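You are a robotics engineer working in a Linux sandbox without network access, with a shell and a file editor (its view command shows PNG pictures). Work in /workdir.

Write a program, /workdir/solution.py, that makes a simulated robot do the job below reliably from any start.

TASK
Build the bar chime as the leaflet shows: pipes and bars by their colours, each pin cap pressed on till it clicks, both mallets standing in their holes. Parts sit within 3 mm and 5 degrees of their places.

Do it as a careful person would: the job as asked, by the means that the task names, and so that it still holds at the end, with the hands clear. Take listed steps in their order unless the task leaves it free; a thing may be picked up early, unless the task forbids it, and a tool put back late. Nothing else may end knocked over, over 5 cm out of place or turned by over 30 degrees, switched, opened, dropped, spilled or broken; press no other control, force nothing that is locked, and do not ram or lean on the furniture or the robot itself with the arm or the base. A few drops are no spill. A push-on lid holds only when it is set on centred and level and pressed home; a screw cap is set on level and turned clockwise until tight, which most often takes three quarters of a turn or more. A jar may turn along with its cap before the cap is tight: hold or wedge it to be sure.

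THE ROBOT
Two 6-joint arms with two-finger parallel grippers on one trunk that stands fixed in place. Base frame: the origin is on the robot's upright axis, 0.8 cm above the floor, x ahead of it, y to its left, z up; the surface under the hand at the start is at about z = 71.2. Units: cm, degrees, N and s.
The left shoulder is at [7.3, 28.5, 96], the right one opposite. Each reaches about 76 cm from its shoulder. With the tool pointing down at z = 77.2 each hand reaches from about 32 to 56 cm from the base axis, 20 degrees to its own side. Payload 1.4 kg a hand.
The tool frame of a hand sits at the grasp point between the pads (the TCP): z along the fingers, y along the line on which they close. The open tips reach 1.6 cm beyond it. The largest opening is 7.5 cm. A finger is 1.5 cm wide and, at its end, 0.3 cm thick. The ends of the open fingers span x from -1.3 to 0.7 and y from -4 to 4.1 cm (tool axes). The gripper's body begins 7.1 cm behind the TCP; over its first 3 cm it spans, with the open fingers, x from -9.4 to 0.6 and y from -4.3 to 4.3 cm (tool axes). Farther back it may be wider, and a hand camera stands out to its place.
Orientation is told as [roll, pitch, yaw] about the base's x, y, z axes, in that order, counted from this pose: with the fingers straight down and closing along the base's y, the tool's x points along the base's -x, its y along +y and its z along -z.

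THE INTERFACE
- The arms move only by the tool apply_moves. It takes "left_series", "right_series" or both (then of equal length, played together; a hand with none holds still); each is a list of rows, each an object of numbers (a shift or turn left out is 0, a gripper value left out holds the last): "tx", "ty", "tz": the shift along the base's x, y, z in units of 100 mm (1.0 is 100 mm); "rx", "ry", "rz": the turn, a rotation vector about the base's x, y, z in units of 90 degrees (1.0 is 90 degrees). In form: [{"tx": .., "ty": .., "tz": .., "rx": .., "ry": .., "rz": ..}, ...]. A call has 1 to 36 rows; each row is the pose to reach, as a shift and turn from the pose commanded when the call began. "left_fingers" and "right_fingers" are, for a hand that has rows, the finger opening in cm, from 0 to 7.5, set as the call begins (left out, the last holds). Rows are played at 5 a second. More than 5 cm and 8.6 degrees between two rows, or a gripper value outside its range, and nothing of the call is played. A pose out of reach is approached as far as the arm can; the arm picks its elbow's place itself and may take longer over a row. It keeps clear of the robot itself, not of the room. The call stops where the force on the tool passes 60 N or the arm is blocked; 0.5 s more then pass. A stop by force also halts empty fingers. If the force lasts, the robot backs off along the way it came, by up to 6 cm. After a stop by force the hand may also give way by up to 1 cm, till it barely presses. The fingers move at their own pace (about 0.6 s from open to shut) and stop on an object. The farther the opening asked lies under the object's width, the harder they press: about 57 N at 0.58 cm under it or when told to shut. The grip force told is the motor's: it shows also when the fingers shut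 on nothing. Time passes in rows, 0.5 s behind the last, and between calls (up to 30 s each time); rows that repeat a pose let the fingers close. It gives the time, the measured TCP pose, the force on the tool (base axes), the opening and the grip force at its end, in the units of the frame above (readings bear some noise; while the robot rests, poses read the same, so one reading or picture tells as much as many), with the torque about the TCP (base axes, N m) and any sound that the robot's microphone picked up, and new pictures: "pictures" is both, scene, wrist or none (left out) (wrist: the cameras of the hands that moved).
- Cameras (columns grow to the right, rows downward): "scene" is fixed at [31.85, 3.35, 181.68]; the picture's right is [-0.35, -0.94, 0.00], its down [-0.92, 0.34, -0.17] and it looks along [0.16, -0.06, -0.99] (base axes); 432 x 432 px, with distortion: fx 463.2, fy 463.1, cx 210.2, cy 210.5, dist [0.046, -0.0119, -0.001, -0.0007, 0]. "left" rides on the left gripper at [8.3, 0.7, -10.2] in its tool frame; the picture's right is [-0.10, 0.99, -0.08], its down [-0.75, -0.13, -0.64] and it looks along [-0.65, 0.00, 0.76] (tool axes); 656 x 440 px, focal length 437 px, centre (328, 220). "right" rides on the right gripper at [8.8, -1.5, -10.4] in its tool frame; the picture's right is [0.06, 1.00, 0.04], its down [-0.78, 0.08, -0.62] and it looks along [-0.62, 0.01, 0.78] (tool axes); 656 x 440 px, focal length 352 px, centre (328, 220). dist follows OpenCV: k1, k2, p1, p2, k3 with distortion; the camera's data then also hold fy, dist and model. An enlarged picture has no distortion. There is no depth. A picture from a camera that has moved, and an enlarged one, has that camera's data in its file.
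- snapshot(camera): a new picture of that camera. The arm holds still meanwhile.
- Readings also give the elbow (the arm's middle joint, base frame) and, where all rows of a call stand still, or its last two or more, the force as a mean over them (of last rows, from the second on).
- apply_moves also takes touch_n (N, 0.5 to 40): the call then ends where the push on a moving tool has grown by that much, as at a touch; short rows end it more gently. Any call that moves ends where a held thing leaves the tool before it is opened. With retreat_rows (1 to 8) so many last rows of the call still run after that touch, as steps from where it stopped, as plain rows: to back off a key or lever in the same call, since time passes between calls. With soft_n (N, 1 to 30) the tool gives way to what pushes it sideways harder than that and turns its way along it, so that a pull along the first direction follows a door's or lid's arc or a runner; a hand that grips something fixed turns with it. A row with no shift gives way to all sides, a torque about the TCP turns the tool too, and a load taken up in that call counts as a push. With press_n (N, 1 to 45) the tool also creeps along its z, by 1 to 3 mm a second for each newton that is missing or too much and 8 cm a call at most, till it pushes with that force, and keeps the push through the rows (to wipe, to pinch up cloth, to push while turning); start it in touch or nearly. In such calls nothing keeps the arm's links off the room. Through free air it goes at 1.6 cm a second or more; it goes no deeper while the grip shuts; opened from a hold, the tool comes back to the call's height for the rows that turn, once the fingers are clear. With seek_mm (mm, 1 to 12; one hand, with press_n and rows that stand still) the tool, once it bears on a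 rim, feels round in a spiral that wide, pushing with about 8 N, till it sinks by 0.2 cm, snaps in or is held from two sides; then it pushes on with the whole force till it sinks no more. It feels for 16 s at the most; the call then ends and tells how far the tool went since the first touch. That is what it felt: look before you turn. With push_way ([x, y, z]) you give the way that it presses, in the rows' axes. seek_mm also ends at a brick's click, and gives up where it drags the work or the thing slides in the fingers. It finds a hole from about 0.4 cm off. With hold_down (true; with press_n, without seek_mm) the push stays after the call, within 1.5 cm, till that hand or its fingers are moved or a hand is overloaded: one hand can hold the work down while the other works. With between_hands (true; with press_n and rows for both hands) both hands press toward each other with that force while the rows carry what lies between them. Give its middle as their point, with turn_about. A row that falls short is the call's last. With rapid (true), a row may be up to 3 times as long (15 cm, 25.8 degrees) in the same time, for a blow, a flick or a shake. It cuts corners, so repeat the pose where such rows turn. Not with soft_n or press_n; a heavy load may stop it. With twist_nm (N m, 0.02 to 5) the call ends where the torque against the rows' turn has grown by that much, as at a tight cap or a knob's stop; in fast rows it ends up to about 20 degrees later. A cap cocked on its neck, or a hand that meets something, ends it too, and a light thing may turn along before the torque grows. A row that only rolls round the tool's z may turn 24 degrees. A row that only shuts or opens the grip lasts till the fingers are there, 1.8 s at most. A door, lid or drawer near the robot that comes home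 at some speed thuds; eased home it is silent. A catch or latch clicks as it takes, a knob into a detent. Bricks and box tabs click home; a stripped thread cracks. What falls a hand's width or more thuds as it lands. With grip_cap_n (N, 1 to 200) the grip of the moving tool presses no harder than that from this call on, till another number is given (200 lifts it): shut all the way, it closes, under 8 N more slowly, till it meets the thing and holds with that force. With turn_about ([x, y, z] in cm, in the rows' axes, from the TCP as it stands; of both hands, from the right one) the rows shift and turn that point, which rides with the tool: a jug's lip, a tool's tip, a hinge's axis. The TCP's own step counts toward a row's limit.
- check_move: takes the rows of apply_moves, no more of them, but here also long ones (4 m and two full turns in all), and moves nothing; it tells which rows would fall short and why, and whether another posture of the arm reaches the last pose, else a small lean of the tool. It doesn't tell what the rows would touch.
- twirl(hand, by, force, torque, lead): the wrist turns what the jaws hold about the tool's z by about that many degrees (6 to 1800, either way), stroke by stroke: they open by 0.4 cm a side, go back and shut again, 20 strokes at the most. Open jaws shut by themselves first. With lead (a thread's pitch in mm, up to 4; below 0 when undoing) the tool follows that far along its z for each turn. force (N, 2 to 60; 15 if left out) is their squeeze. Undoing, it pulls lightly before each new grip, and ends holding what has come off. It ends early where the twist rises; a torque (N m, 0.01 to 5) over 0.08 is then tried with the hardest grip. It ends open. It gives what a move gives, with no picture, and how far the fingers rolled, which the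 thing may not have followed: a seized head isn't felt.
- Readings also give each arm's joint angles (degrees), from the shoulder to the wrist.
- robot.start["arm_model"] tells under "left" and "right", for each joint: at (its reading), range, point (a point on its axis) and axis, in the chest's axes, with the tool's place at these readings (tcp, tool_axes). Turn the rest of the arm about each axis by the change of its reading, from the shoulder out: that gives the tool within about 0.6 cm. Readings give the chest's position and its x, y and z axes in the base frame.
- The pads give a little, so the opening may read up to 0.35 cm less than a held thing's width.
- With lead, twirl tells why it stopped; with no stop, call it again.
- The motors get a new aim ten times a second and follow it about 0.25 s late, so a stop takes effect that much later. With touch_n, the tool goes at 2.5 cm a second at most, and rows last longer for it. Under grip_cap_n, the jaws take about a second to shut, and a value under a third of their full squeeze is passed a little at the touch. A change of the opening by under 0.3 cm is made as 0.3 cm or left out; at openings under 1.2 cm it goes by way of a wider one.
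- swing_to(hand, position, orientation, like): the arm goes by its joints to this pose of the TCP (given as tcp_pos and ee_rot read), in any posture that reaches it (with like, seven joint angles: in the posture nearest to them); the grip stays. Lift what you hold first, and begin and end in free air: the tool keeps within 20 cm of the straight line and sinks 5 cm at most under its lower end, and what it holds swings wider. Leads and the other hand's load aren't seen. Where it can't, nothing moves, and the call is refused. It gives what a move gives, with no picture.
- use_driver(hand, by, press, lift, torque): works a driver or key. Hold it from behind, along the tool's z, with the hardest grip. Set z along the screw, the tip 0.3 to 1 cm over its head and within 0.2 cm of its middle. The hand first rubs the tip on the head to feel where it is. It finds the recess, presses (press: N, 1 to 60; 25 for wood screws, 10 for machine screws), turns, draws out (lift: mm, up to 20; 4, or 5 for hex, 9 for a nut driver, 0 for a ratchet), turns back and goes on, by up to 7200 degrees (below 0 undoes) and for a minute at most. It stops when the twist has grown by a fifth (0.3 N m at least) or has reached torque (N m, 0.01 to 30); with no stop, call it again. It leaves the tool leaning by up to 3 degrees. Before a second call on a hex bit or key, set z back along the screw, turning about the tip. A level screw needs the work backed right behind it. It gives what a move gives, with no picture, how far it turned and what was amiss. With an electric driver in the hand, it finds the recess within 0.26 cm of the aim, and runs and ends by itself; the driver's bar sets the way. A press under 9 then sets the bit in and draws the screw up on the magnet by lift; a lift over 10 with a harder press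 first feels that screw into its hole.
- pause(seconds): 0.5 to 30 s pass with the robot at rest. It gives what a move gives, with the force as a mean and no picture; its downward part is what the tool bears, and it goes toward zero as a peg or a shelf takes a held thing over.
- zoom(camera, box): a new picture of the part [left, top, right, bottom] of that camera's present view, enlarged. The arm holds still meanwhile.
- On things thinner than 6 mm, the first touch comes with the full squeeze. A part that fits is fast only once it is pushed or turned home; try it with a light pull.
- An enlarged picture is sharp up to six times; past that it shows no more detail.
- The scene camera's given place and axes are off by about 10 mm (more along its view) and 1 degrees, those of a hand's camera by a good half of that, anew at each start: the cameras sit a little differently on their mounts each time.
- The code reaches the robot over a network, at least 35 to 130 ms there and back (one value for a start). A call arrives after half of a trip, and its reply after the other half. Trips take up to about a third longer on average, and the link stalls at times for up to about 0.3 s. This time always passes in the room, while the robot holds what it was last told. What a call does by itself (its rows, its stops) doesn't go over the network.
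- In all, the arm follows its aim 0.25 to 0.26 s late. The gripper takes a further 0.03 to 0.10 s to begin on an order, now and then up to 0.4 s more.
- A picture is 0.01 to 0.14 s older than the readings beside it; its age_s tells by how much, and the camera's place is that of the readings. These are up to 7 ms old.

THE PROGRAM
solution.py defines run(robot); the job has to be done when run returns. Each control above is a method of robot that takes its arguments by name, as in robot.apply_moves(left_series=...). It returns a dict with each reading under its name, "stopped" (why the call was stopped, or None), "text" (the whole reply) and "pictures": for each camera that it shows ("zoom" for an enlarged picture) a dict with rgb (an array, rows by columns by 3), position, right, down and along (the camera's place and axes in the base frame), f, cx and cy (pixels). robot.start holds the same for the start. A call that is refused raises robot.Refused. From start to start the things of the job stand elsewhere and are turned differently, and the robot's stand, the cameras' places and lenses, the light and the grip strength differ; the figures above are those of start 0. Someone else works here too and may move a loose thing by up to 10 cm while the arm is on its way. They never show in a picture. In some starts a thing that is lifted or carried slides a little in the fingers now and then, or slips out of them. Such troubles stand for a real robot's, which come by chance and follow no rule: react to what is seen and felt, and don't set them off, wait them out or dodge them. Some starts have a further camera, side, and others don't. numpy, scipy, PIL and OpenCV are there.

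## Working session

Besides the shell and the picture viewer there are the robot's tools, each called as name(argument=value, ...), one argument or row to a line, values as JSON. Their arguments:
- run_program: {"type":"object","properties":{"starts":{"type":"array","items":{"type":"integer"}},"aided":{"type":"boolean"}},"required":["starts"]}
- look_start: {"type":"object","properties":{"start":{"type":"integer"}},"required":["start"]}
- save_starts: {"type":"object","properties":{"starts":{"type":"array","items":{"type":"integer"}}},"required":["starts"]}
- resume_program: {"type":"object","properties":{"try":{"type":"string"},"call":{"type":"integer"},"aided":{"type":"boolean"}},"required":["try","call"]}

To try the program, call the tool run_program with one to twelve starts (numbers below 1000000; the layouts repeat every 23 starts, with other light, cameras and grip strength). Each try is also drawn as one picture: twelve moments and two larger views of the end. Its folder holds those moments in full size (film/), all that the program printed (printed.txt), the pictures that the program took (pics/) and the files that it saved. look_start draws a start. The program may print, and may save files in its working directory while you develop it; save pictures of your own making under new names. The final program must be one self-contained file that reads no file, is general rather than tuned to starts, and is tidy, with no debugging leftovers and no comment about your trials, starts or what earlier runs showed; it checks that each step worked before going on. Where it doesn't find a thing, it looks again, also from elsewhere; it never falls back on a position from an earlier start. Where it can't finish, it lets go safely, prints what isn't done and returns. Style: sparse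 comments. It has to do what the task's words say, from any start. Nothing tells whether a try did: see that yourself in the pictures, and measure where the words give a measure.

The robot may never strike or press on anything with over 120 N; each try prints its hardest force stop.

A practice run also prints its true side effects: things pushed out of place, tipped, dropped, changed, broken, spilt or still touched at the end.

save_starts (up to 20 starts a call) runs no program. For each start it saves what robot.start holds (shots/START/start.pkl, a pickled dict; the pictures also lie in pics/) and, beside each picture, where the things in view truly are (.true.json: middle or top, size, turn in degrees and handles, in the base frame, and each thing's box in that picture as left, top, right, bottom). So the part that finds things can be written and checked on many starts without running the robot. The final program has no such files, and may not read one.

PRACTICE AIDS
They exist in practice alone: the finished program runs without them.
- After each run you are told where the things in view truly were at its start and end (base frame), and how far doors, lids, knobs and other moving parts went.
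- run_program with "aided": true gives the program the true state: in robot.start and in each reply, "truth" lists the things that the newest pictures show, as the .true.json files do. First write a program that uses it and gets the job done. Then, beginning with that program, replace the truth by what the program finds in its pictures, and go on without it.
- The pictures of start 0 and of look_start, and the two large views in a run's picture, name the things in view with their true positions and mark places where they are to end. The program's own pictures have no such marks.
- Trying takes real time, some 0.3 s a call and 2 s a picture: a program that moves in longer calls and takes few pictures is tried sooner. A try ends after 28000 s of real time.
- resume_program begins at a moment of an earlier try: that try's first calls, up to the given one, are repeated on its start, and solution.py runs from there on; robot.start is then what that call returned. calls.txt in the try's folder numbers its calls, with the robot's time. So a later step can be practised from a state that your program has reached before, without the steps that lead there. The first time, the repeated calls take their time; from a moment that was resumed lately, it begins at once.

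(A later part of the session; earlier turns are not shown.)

```bash
cd /workdir && cat src/3_arm.py && cat dev/m8.py && cat build.sh
```

```text
# ---------------------------------------------------------------- the arms

DOWN = np.diag([-1.0, 1.0, -1.0])
SHOULDER, UPPER_ARM, FOREARM, WRIST, HAND = 2.0, 26.4, (24.5, 6.0), 7.4, (16.63, 4.4)
FOLDED = (-26, 109, 72, 90, 0)
SHAKE = np.array([0.6, 0.5, -1.0, 1.0, 1.0, 1.0])
GIVE = 32.8 / np.array([80, 80, 80, 11, 10, 10])  # (180 / pi)^2 / 100 over each joint's stiffness (N m / rad)
SAG = np.array([[0, 0.43, 0, 0, 0, 0], [0, 0.26, 0.45, 0, 0, 0], [0, 0.08, 0.15, 0.6, 0, 0]])
# Sections of a finger: z, its front and back edge (x), its inner and outer face (y).
FINGER = np.array([(1.6, 0.68, -0.53, 0, 0.28), (-1.06, 0.685, -2.69, 0.047, 0.747),
                   (-5, 0.725, -6.56, 0.378, 2.365), (-7.1, 0.7, -9.4, 0.4, 3)])
TIP = np.array([0.55, 0, 1.6])


class Trouble(Exception):
    """A step did not work; the job looks at things again."""


def facing(yaw, tilt):
    """Tool axes with the fingers leaning by tilt from straight down towards the heading yaw."""
    return turn((0, 0, yaw)) @ turn((0, -tilt, 0)) @ DOWN


def trunk_solids():
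    """The space that the robot keeps free round its base plate, mast and shoulders."""
    return [Box(0, 0, 37, 87.6, 77, 84.7, BLACK), Box(-2, 0, 16, 60, 84, 97, BLACK), Round(-4, 0, 4, 84, 160, BLACK),
            Box(4, 0, 28, 14, 135, 170, BLACK)] + [Round(6, y, 7, 84, 101, BLACK) for y in (-30, 30)]


def hand_solids(width):
    solids = [Box(-4.2, 0, 10.4, 9, -20, -7, BLACK, False)]
    for side in (1, -1):
        for piece in (FINGER[:2], FINGER[1:3]):
            corners = [[(front, inner, z), (front, outer, z), (back, inner, z), (back, inner + 0.3, z)]
                       for z, front, back, inner, outer in piece]
            solids.append(Block((np.stack(corners, 1).reshape(8, 3) + [0, width / 2, 0]) * [1, side, 1], BLACK))
        solids.append(Box(-4, side * (width / 2 + 1.8), 10, 3.6, -8, -4.8, BLACK, False))
    return solids


def finger_spheres():
    spheres = []
    for z in (1.47, 1.1, 0.65, 0.1, -0.6, -1.4, -2.4, -3.7, -5.6):
        front, back, inner, outer = (np.interp(-z, -FINGER[:, 0], column) for column in FINGER.T[1:])
        r = (outer - inner) / 2
        count = int((front - back - 2 * r) / max(0.45, 2 * r)) + 2
        spheres += [(x, inner + r, z, r) for x in np.linspace(front - r, back + r, count)]
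    return np.array(spheres)


FINGER_SPHERES = finger_spheres()
PALM_SPHERES = ([(x, y, -9, 2.7) for x in (-1.2, -4.4, -7.6) for y in (-3, 0, 3)]
                + [(-4.4, 0, -13, 4.5), (-4.4, 0, -17, 4.5)])


def sag(q):
    """Degrees by which the links hang beyond what the motors read."""
    return np.sin(np.radians(np.cumsum(q[..., 1:4], -1))) @ SAG


class Arm:
    """One arm. Poses are true ones, corrected by the joint zeros, unless they are called read."""

    def __init__(self, robot, side):
        self.robot, self.side, self.sign = robot, side, 1 if side == "left" else -1
        model = robot.start["arm_model"][side]
        self.base = np.array([*model["point"][0][:2], model["point"][1][2]]) + robot.start["chest position"]
        self.limits = np.delete(np.array(model["range"], float), 2, axis=0)
        self.zero, self.clicked = np.zeros(6), False
        self.note(robot.start)
        self.aim = self.read
        self.mount = inv(self.read) @ View(robot.start["pictures"][side]).told
        self.load, self.hold = None, None

    def note(self, reply):
        self.reply = reply
        axes = Rotation.from_euler("xyz", reply[self.side + "_ee_rot"], degrees=True).as_matrix() @ DOWN
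        self.read = pose(reply[self.side + "_tcp_pos"], axes)
        self.width = reply[self.side + "_width"]
        self.clicked |= any(sound in str(reply.get("heard")) for sound in ("snap", "click"))

    def forward(self, q):
        """Tool poses for joint angles; any leading shape."""
        q = np.radians(np.asarray(q, float))
        heading, pitch = -self.sign * q[..., 0], q[..., 1] + q[..., 2] - np.pi / 2
        angles = np.stack([heading, pitch + q[..., 3], self.sign * (q[..., 4] - np.pi / 2)], -1).reshape(-1, 3)
        roll = np.c_[-self.sign * q[..., 5].ravel(), np.full(len(angles), np.pi / 2)]
        R = (Rotation.from_euler("ZYZ", angles) * Rotation.from_euler("XY", roll)).as_matrix()
        out = (SHOULDER + UPPER_ARM * np.sin(q[..., 1]) + FOREARM[0] * np.cos(pitch) + FOREARM[1] * np.sin(pitch)
               + WRIST * np.cos(pitch + q[..., 3]))
        up = (UPPER_ARM * np.cos(q[..., 1]) - FOREARM[0] * np.sin(pitch) + FOREARM[1] * np.cos(pitch)
              - WRIST * np.sin(pitch + q[..., 3]))
        T = np.zeros(q.shape[:-1] + (4, 4))
        T[..., :3, :3], T[..., 3, 3] = R.reshape(q.shape[:-1] + (3, 3)), 1
        T[..., :3, 3] = (self.base + np.stack([out * np.cos(heading), out * np.sin(heading), up], -1)
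                         + HAND[0] * T[..., :3, 2] + HAND[1] * T[..., :3, 0])
        return T

    def inverse(self, T):
        """Joint angles for tool poses; beyond the reach, those of the stretched arm."""
        x, z = T[..., :3, 0], T[..., :3, 2]
        w = T[..., :3, 3] - HAND[0] * z - HAND[1] * x - self.base
        ahead = unit(w * [1, 1, 0])
        pitch = np.arctan2(-z[..., 2], np.sum(z * ahead, -1))
        swing = np.arcsin(np.clip(np.sum(z * np.cross(UP, ahead), -1), -1, 1))
        out, up = np.sum(w * ahead, -1) - SHOULDER - WRIST * np.cos(pitch), w[..., 2] + WRIST * np.sin(pitch)
        a, b, d = UPPER_ARM, np.hypot(*FOREARM), np.hypot(out, up)
        lift = np.pi / 2 - np.arctan2(up, out) - np.arccos(np.clip((a * a + d * d - b * b) / (2 * a * d), -1, 1))
        elbow = np.arccos(np.clip((d * d - a * a - b * b) / (2 * a * b), -1, 1)) + np.arctan2(*FOREARM[::-1])
        under = -(ahead * np.sin(pitch)[..., None] + UP * np.cos(pitch)[..., None])
        roll = np.arctan2(np.sum(np.cross(under, x) * z, -1), np.sum(under * x, -1))
        return np.degrees(np.stack([-self.sign * np.arctan2(w[..., 1], w[..., 0]), lift, elbow,
                                    pitch - lift - elbow + np.pi / 2, np.pi / 2 + self.sign * swing,
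                                    -self.sign * roll], -1))

    def joints(self, T):
        q = self.inverse(T) - self.zero
        return q - sag(q)

    def leeway(self, T):
        """Degrees left to the nearest joint stop or to a nearly stretched elbow."""
        q = self.joints(T)
        return np.minimum(np.minimum(q - self.limits[:, 0], self.limits[:, 1] - q).min(-1), (q[..., 2] - 30) / 3)

    def true(self, read):
        q = self.inverse(read)
        return self.forward(q + self.zero + sag(q))

    @property
    def T(self):
        return self.true(self.read)

    def hand(self):
        return Body(hand_solids(self.width), self.T)

    def spheres(self, T, width, loaded=True):
        """Centres and radii of spheres that cover the arm, with its load, at the tool poses T."""
        finger = FINGER_SPHERES + [0, width / 2, 0, 0]
        local = [finger, finger * [1, -1, 1, 1], PALM_SPHERES,
                 np.linspace((1.5, 0, -10.5, 1.2), (*self.mount[:3, 3], 1.9), 4)]
        if loaded and self.load:
            local.append(np.c_[carry(self.hold, self.load.spheres[:, :3]), self.load.spheres[:, 3]])
        local = np.vstack(local)
        q = np.radians(self.inverse(T))[..., None]
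        ahead = np.cos(q[..., 0, :]) * [1, 0, 0] - np.sin(q[..., 0, :]) * [0, self.sign, 0]
        lift, slant = q[..., 1, :], q[..., 1, :] + q[..., 2, :] - np.arctan2(*FOREARM[::-1])
        elbow = self.base + SHOULDER * ahead + UPPER_ARM * (np.sin(lift) * ahead + np.cos(lift) * UP)
        wrist = elbow + np.hypot(*FOREARM) * (np.sin(slant) * ahead + np.cos(slant) * UP)
        knuckle = q[..., 1:4, :].sum(-2) - 0.55
        motor = wrist + 8.7 * (np.sin(knuckle) * ahead + np.cos(knuckle) * UP)
        centres = [T[..., None, :3, 3] + local[:, :3] @ T[..., :3, :3].swapaxes(-1, -2),
                   np.linspace(elbow, wrist, 6, axis=-2), motor[..., None, :]]
        return np.concatenate(centres, -2), np.r_[local[:, 3], [5.0] * 7]

    def play(self, reads, fingers=None, **options):
        """Plays poses as rows; gives the reason if a call was stopped."""
        if fingers is not None:
            options[self.side + "_fingers"] = float(np.clip(fingers, 0, 7.5))
        for first in range(0, len(reads), 36):
            batch = reads[first:first + 36]
            rows = [dict(zip(("tx", "ty", "tz", "rx", "ry", "rz"),
                             map(float, offset(T, self.aim) / [10, 10, 10, 90, 90, 90]))) for T in batch]
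            self.note(self.robot.apply_moves(**{self.side + "_series": rows}, **options))
            self.aim = batch[-1]
            stopped = self.reply["stopped"] or "out of reach" in self.reply["text"] and "out of reach"
            if stopped:
                self.take_aim()
                return stopped
        return None

    def take_aim(self):
        """Commands the present pose outright, for when the pose last commanded isn't known."""
        position, orientation, joints = (list(self.reply[f"{self.side}_{name}"])
                                         for name in ("tcp_pos", "ee_rot", "joint angles"))
        self.aim = self.read
        self.note(self.robot.swing_to(hand=self.side, position=position, orientation=orientation, like=joints))

    def rows(self, q, pace):
        """Read poses along a dense list of joint angles, at most pace (cm) apart, easing in and out."""
        T = self.forward(q)
        turned = Rotation.from_matrix(T[1:, :3, :3] @ T[:-1, :3, :3].transpose(0, 2, 1)).magnitude()
        shifted = np.linalg.norm(np.diff(T[:, :3, 3], axis=0), axis=1)
        along = np.r_[0, np.cumsum(np.maximum(shifted, np.degrees(turned) / 2.1) / pace + 1e-9)]
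        n = int(along[-1]) + 3
        speeds = np.minimum(1, np.minimum(np.arange(1, n + 1), np.arange(n, 0, -1)) / 2.5)
        marks = np.cumsum(speeds) / speeds.sum() * along[-1]
        return list(self.forward(np.stack([np.interp(marks, along, column) for column in q.T], -1)))

    def sweep(self, A, B, pace=3.5):
        """Rows from A to B with all joints turning evenly."""
        return self.rows(np.linspace(self.joints(A), self.joints(B), 30), pace)

    def line(self, A, B, pace=1.0):
        """Rows along the straight line from A to B."""
        return self.rows(self.joints(np.array([nudged(A, k * offset(B, A)) for k in np.linspace(0, 1, 12)])), pace)

    def shaken(self, T, size=1.0):
        """A fading shake about T, which lets the joints come to rest in the middle of their friction."""
        return list(self.forward([self.joints(T) + (-1) ** (k // 2) * (1 - (k // 2) / 6) * size * SHAKE
                                  for k in range(14)]))

    def run(self, rows, fingers=None, **options):
        """Plays rows that nothing should stop."""
        stopped = self.play(rows, fingers, **options)
        if not stopped and np.linalg.norm(offset(self.read, self.aim)[:3]) > 3:
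            self.take_aim()
            stopped = "held back"
        if stopped:
            raise Trouble(f"{self.side} arm: {stopped}")

    def fingers(self, width, **options):
        self.run([self.aim] * 3, width, **options)

    def glide(self, T, pace=1.0):
        self.run(self.line(self.true(self.aim), T, pace))

    def dip(self, T, start, end, point=(0, 0, 0)):
        """Settles at the height start over T and sinks slowly to end; gives how far point lagged after each."""
        above, lags = raised(T, start), []
        for rows in (self.line(self.true(self.aim), above, 0.7) + self.shaken(above),
                     self.line(above, raised(T, end), 0.3)):
            self.run(rows)
            lags.append(carry(self.read, point) - carry(self.aim, point))
        return lags

    def pushing(self, T, point, forces):
        """Joint angles at which the joints' springs push point straight down while the tool stays at T."""
        q = self.joints(T)
        sink = (self.forward(q) - self.forward(q + np.eye(6)))[:, 2] @ [*point, 1]
        low, high = self.limits.T
        return np.clip(q + np.outer(forces, sink * GIVE), low + [1, 1, 25, 1, 1, 1], high - 1)

    def skid(self, T, point):
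        """How far point skids sideways for each cm that the tool is sent below what it rests on."""
        shift = (self.forward(self.pushing(T, point, 1)[0]) - self.forward(self.joints(T))) @ [*point, 1]
        return np.clip(shift[:3] / shift[2], -1, 1) * [1, 1, 0]

    def press(self, T, point, forces):
        """Pushes and eases off, with one force after the other till something clicks; gives whether it did."""
        for force in forces:
            q = self.pushing(T, point, np.linspace(0, force, 36))
            if not self.clicked:
                self.play(self.rows(q[:-3], force / 25) + list(self.forward(q[-3:])) + self.rows(q[::-1], 3.5))
        return self.clicked

    def fold(self):
        """Draws the arm in over its own base."""
        above = raised(self.T, max(104 - self.T[2, 3], 0))
        above = above if self.leeway(above) > 0 else self.T
        folded = self.forward([min(self.inverse(above)[0], 30), *FOLDED])
        self.run(self.sweep(self.T, above) + self.sweep(above, folded))
def main(robot):
    J=Job(robot); J.set_up(); B=J.bench; J.survey()
    cur=[None]; B.next_part=lambda:cur[0]
    def stand_up(arm,T,seat,point):
        mallet, head, axes = arm.load, arm.hold[:3, 3], B.T[:3, :3]
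        sg=np.sign(T[:3, 2] @ axes) * [1, 1, 0]; side = axes @ sg; A=lambda v:((v@axes)*sg*100)[:2].round().astype(int)
        rh=carry(inv(arm.T),mallet.T[:3,3])
        T=pose((seat[:3,3]-carry(T,rh))*[1,1,0])@T
        arm.load=None; y=unit(T[:3,1]*[1,1,0]); A=lambda v:(np.r_[v@np.cross(y,UP),v@y]*100).round().astype(int)
        def meas():
            mallet.T=seat; J.sight(arm,mallet,point,mallet.in_socket); return (mallet.T-seat)[:3,3]*[1,1,0]
        rd=lambda:A(carry(arm.T,rh)-seat[:3,3])
        for k in range(8):
            G,F=((200,2.2),(2,1.0),(200,1.0),(4,2.2))[k%4]
            arm.run(arm.line(arm.true(arm.aim),T,.4)+arm.shaken(T,.5))
            arm.fingers(0, grip_cap_n=G)
            arm.run(arm.rows(arm.pushing(T,head,np.linspace(0,F,12)),.3)); r1=rd(); h=meas()
            arm.fingers(mallet.width+.2,grip_cap_n=200); r2=rd(); arm.run([arm.aim]*6)
            arm.fingers(mallet.width + 2 * SLACK); lean=meas()
            print('RES',G,F,arm.side[0],'pre',A(h),'move',r2-r1,'head',A(lean),'mid %.2f'%B.off_seat(mallet)[0])
            if k<7: arm.glide(pose(lean) @ T, 0.4); arm.fingers(0, grip_cap_n=2)
        arm.load=mallet
    J.stand_up=stand_up
    for k,m in enumerate(sorted(B.mallets,key=lambda m:-m.T[1,3])):
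        cur[0]=m; m.seat=B.holes[k]; J.plan.failed=[]
        try: J.advance()
        except Trouble as t: print('RES trouble',t); J.finish()
    J.finish()
#!/bin/sh
cd /workdir; cat src/*.py "$@" > solution.py
```

```bash
cd /workdir && cat src/6_eyes.py
```

```text
# ---------------------------------------------------------------- looking

SEARCHED = ((-14, -28), (-28, -28), (-17, 0), (-14, 28), (-28, 0), (-28, 28), (4, 28), (4, -28), (-4, 0), (12, 0))


def slid(T, tool, part):
    """Poses to which a part at T may have slid and turned between the fingers."""
    rng = np.random.default_rng(0)
    sizes = (0.25, 0.1, 0.25, 0.6, 10, 0) if isinstance(part, Mallet) else (0.8, 0.1, 0.6, 0.5, 10, 0.5)
    steps = rng.normal(size=(8000, 6)) * sizes * rng.uniform(0.2, 1, (8000, 1))
    poses = np.tile(T, (len(steps), 1, 1))
    poses[:, :3, 3] += steps[:, :3] @ tool[:3, :3].T
    poses[:, :3, :3] = turn(steps[:, 3:] @ tool[:3, :3].T) @ T[:3, :3]
    return poses


class Eyes:
    """Takes the pictures, calibrates arms and cameras against the frame, and keeps the bench up to date."""

    def __init__(self, robot):
        self.robot = robot
        self.arms = [Arm(robot, "left"), Arm(robot, "right")]
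        self.bench = self.plan = self.scene = None
        self.watching = False

    def set_bench(self, T, s):
        self.bench = Bench(T, s)
        self.plan = Planner(self.bench, self.arms)

    def picture(self, camera):
        return View(self.robot.snapshot(camera=camera)["pictures"][camera])

    def enlarged(self, camera, box):
        return View(self.robot.zoom(camera=camera, box=[int(round(edge)) for edge in box])["pictures"]["zoom"])

    def close_up(self, camera, T, point, span):
        """A picture about span (cm) high round point, from the camera at T."""
        whole = View(self.robot.start["pictures"][camera])
        whole.T = T
        half = whole.size / 2 * np.clip(span * whole.scale(point) / whole.size[1], 1 / 6, 1)
        middle = np.clip(whole.project(point), half, whole.size - half)
        view = self.enlarged(camera, np.r_[middle - half, middle + half]) if half[1] < 0.45 * whole.size[1] \
            else self.picture(camera)
        view.T = T
        return view

    def look(self, arm, point=UP, span=1e6):
        return self.close_up(arm.side, arm.T @ arm.mount, point, span)

    def hands(self):
        return [arm.hand() for arm in self.arms]

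    def travel(self, arm, T, width=None):
        arm.run(self.plan.route(arm, T, max(width or 0, arm.width)), width)

    def park(self, arm, eye=None):
        T = self.plan.berth(arm, eye)
        if np.abs(offset(T, arm.T)).max() > 4:
            self.travel(arm, T)

    def park_both(self, eye=None):
        for arm in self.arms * 2:
            with suppress(Trouble, self.robot.Refused):
                self.park(arm, eye)

    def reach(self, arm, T, width=None):
        """Travels to T, after the other arm has made way if it has to."""
        other = self.plan.other(arm)
        way = arm.forward(np.linspace(arm.inverse(arm.T), arm.inverse(T), 8))
        if self.plan.apart(other, other.spheres(other.T, 7.5), [*way, raised(T, -6)]) < 6:
            self.park(other)
        self.travel(arm, T, width)

    def find_bench(self):
        """The frame's rough pose and size, from the fixed cameras."""
        for camera in [name for name in ("scene", "side", "scene") if name in self.robot.start["pictures"]]:
            view = self.picture(camera)
            frame = Body(frame_solids(1), find_frame(view)[1])
            view = self.close_up(camera, view.told, frame.T[:3, 3], 36)
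            aim_roughly(view, frame, [], 20, (-2, 0, 2), (-0.04, 0, 0.04))
            edge_sets, _ = refine([Unknown([view], loose((2, 2, 5), 2))], lambda: [Edges(view, frame, [])], (8, 5, 3, 2))
            if support(edge_sets)[0] > 0.55:
                T, eye = view.told @ inv(view.T) @ frame.T, view.told[:3, 3]
                s = (eye[2] - ROUGH_DECK_Z) / (eye[2] - T[2, 3])
                return self.set_bench(pose(eye + s * (T[:3, 3] - eye), turn(UP * rotvec(T)[2])), s)
        raise Trouble("the frame is not to be seen")

    def fit_mount(self, arm, shots):
        """Finds where the camera sits on the hand, from the fingers in its pictures."""
        pairs = [(view, Body(hand_solids(width), pose())) for view, width, _ in shots]
        views, fits = [view for view, _ in pairs], []
        for first, hand in pairs[:3]:
            first.T = views[0].T = arm.mount
            mount = Unknown(views, loose((0.4, 0.4, 0.6), 0.35))
            aim_roughly(first, hand, [], 48, zooms=np.linspace(-0.1, 0.1, 5))
            mount.put(first.T)
            edge_sets, _ = refine([mount], lambda: [Edges(view, body, []) for view, body in pairs], (12, 8, 5, 3, 2))
            fits.append((support(edge_sets)[0], mount.T))
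        share, T = max(fits, key=lambda f: f[0])
        if share < 0.6:
            raise Trouble(f"the {arm.side} fingers are not to be seen")
        arm.mount = T

    def sight_frame(self, arm):
        """Looks at the frame from different postures; gives their joint readings and the frame as the hand saw it."""
        bench, shots, sightings = self.bench, [], []
        poses = np.concatenate([self.plan.viewpoints(arm, carry(bench.T, (-3, y, 0)), (20, 27, 35, 44), (20, 33, 47, 62))
                                for y in (-8, 0, 8)])
        poses = poses[self.plan.clearance(arm, poses, 7.5, 3) > 2.9]
        postures = arm.inverse(poses) * [1.5, 1, 1, 1, 1, 0.7]
        chosen = [cdist(postures, postures).sum(1).argmin()]
        for _ in range(6):
            chosen.append((cdist(postures, postures[chosen]).min(1) - 2 * poses[:, 2, 3]).argmax())
        for width in (7.5, 4.5, 6, 3, 1.5, 2.2, 3.8):
            k = min(chosen, key=lambda k: np.abs(arm.inverse(poses[k]) - arm.inverse(arm.T)).max())
            chosen.remove(k)
            self.travel(arm, poses[k], width)
            arm.fingers(width)
            shots.append((self.look(arm), arm.width, arm.read))
        self.fit_mount(arm, shots)
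        for view, width, read in shots:
            view.T, hand = arm.true(read) @ arm.mount, Body(hand_solids(width), arm.true(read))
            camera = Unknown([view], loose(2, 3))
            aim_roughly(view, bench.frame, [hand], 110, (-6, -3, 0, 3, 6), np.linspace(-0.1, 0.1, 5))

            def edges():
                hand.T = view.T @ inv(arm.mount)
                return [Edges(view, bench.frame, [hand, bench.board])]

            share, count = support(refine([camera], edges, (12, 8, 5, 3, 2))[0])
            if share > 0.65 and count > 400:
                sightings.append((arm, arm.inverse(read), inv(view.T) @ bench.T))
        if len(sightings) < 4:
            raise Trouble(f"the {arm.side} hand doesn't see the frame")
        return sightings

    def calibrate(self):
        """Fits the joint zeros and the frame's pose and size to what the hands see."""
        sightings, rough = [], self.bench
        self.plan.margin = 2.0
        for arm in self.arms:
            sightings += self.sight_frame(arm)
            self.park(arm)

        def errors(x):
            frame, found = nudged(rough.T, np.r_[x[:3], 0, 0, x[3]]), [x[5:] / 1.7, x[4:5] / 0.05]
            for arm, q, seen in sightings:
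                zero = x[5:].reshape(2, 6)[self.arms.index(arm)]
                T = arm.forward(q + zero + sag(q)) @ arm.mount @ pose(seen[:3, 3] * (1 + x[4]), seen[:3, :3])
                found.append(offset(T, frame) / [0.1, 0.1, 0.1, 0.2, 0.2, 0.2])
            return np.concatenate(found)

        x = least_squares(errors, np.zeros(17), loss="soft_l1", f_scale=2).x
        self.arms[0].zero, self.arms[1].zero = x[5:].reshape(2, 6)
        self.set_bench(nudged(rough.T, np.r_[x[:3], 0, 0, x[3]]), rough.s * (1 + x[4]))

    def overview(self):
        """The scene camera's picture, sharpened over the work area and lined up with the frame."""
        bench, view = self.bench, self.picture("scene")
        area = view.project(bench.area())
        n = int(np.ceil(12 / view.scale(bench.T[:3, 3])))
        side = view.size // n
        cells = np.unique((area[view.inside(area)] // side).clip(0, n - 1), axis=0)
        view.sharpen([self.enlarged("scene", np.r_[corner, corner + side + 4])
                      for corner in (cells * side - 2).clip(0, view.size - side - 4)])
        bodies = bench.bodies() + self.hands()
        view.T = view.told if self.scene is None else self.scene
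        aim_roughly(view, bench.frame, bodies, 90, (-3, 0, 3), (-0.03, 0, 0.03))
        refine([Unknown([view], loose(3, 3))], lambda: [Edges(view, bench.frame, bodies)], (10, 6, 3, 2))
        edge_sets, _ = refine([Unknown([view], loose(1, 1))],
                              lambda: [Edges(view, body, bodies) for body in (bench.frame, bench.board)], (4, 2, 2))
        if self.scene is None:
            self.scene = view.T
        step = offset(self.scene @ inv(view.T) @ bench.T, bench.T) * [1, 1, 0, 0, 0, 1]
        if support(edge_sets)[0] > 0.5 and np.abs(step / [1, 1, 1, 1, 1, 3]).max() > 0.2:
            bench.shift(step)
        view.T = self.scene
        return view

    def survey(self):
        """Finds all loose parts afresh from above, and with the hands while a tall one or the next one is missing."""
        bench = self.bench
        self.park_both(np.array(self.robot.start["pictures"]["scene"]["position"]))
        bench.forget()
        bench.search(self.overview(), self.hands())
        for x, y in SEARCHED:
            if missing(bench.pipes + bench.mallets + [bench.next_part()]):
                with suppress(Trouble):
                    self.search_near(carry(bench.T, (x, y, bench.mat_z - bench.deck_z)))
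        if bench.next_part().T is None:
            bench.misses = []
            raise Trouble(f"the {bench.next_part().name} is not to be found")

    def search_near(self, point):
        arm = self.arms[int(point[1] < 0)]
        poses = self.plan.viewpoints(arm, point, (28, 34, 42), (35, 50, 63, 75))
        if len(poses):
            eyes = (poses @ arm.mount)[:, :3, 3]
            merit = unit(eyes - point)[:, 2] - np.linalg.norm(eyes - point, axis=1) / 60
            self.reach(arm, poses[np.argmax(merit - np.abs(arm.inverse(poses)[:, 5]) / 300)], 7.5)
            arm.fingers(7.5)
            self.bench.search(self.look(arm), self.hands())

    def locate(self, arm, part):
        """Finds a loose part with the hand's camera, about where it is thought to lie."""
        view = self.look(arm, part.T[:3, 3], 4 + 2.5 * np.linalg.norm(part.high - part.low))
        if isinstance(part, Cap):
            share, T = self.bench.fit_cap(view, part, self.hands())
        else:
            share, T = self.bench.best_fit(view, part, part.variants(), 1.0, self.hands())
        if share < 0.6 or isinstance(part, Pipe) and abs(T[2, 3] - part.T[2, 3]) > 0.55:
            self.bench.misses.append((part.name, part.T[:3, 3]))
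            raise Trouble(f"the {part.name} is not where it was")
        part.T = T

    def watch(self, holder, T, point):
        """Sends the other hand to look at point from the side, if it can get there."""
        try:
            self.travel(self.plan.other(holder), self.plan.lookout(holder, T, point))
            self.watching = True
        except Trouble:
            self.watching = False

    def sight(self, arm, part, point, spread):
        """Measures a part over the frame from this hand and from the side; gives how well it fits."""
        bench, hands, other = self.bench, self.hands(), self.plan.other(arm)
        hand, bodies = hands[self.arms.index(arm)], bench.bodies() + hands
        middle, span = (point + part.T[:3, 3]) / 2, 7.5 + 0.9 * np.max(part.high - part.low)
        views = [self.look(arm, middle, span)]
        if self.watching:
            views.append(self.look(other, middle, span))
        if not self.watching or isinstance(part, Mallet):
            views.append(self.close_up("scene", self.scene, middle, span + 8))

        def edges(*subjects):
            hand.T = views[0].T @ inv(arm.mount)
            return [Edges(view, body, bodies, limit=500) for body in subjects for view in views]

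        cameras = [Unknown([view], loose(0.3, 0.5)) for view in views]
        for view in views:
            aim_roughly(view, bench.frame, bodies, 0.8 * view.scale(point))
        refine(cameras, lambda: edges(bench.frame), (6, 3))
        expected, eyes = hand.T @ arm.hold if arm.load else part.T, [view.T for view in views]

        def fit(start):
            part.T = start
            for camera, T in zip(cameras, eyes):
                camera.put(T)
            edge_sets, _ = refine([Unknown([part], spread)] + cameras, lambda: edges(part, bench.frame), (10, 7, 4, 3, 2))
            return support(edge_sets[:len(views)])[0], part.T, inv(hand.T) @ part.T

        fits = [fit(expected)]
        if fits[0][0] < 0.85:
            part.T, poses = expected, slid(expected, hand.T, part)
            scores = sum(Edges(view, part, bodies, limit=90).agreement(poses, 1 + int(view.scale(point) / 14)) for view in views)
            fits += [fit(poses[k]) for k in np.argsort(-scores)[:2]]
        share, part.T, arm.hold = max(fits, key=lambda f: f[0] + 0.04 * (f is fits[0]))
        return share
```

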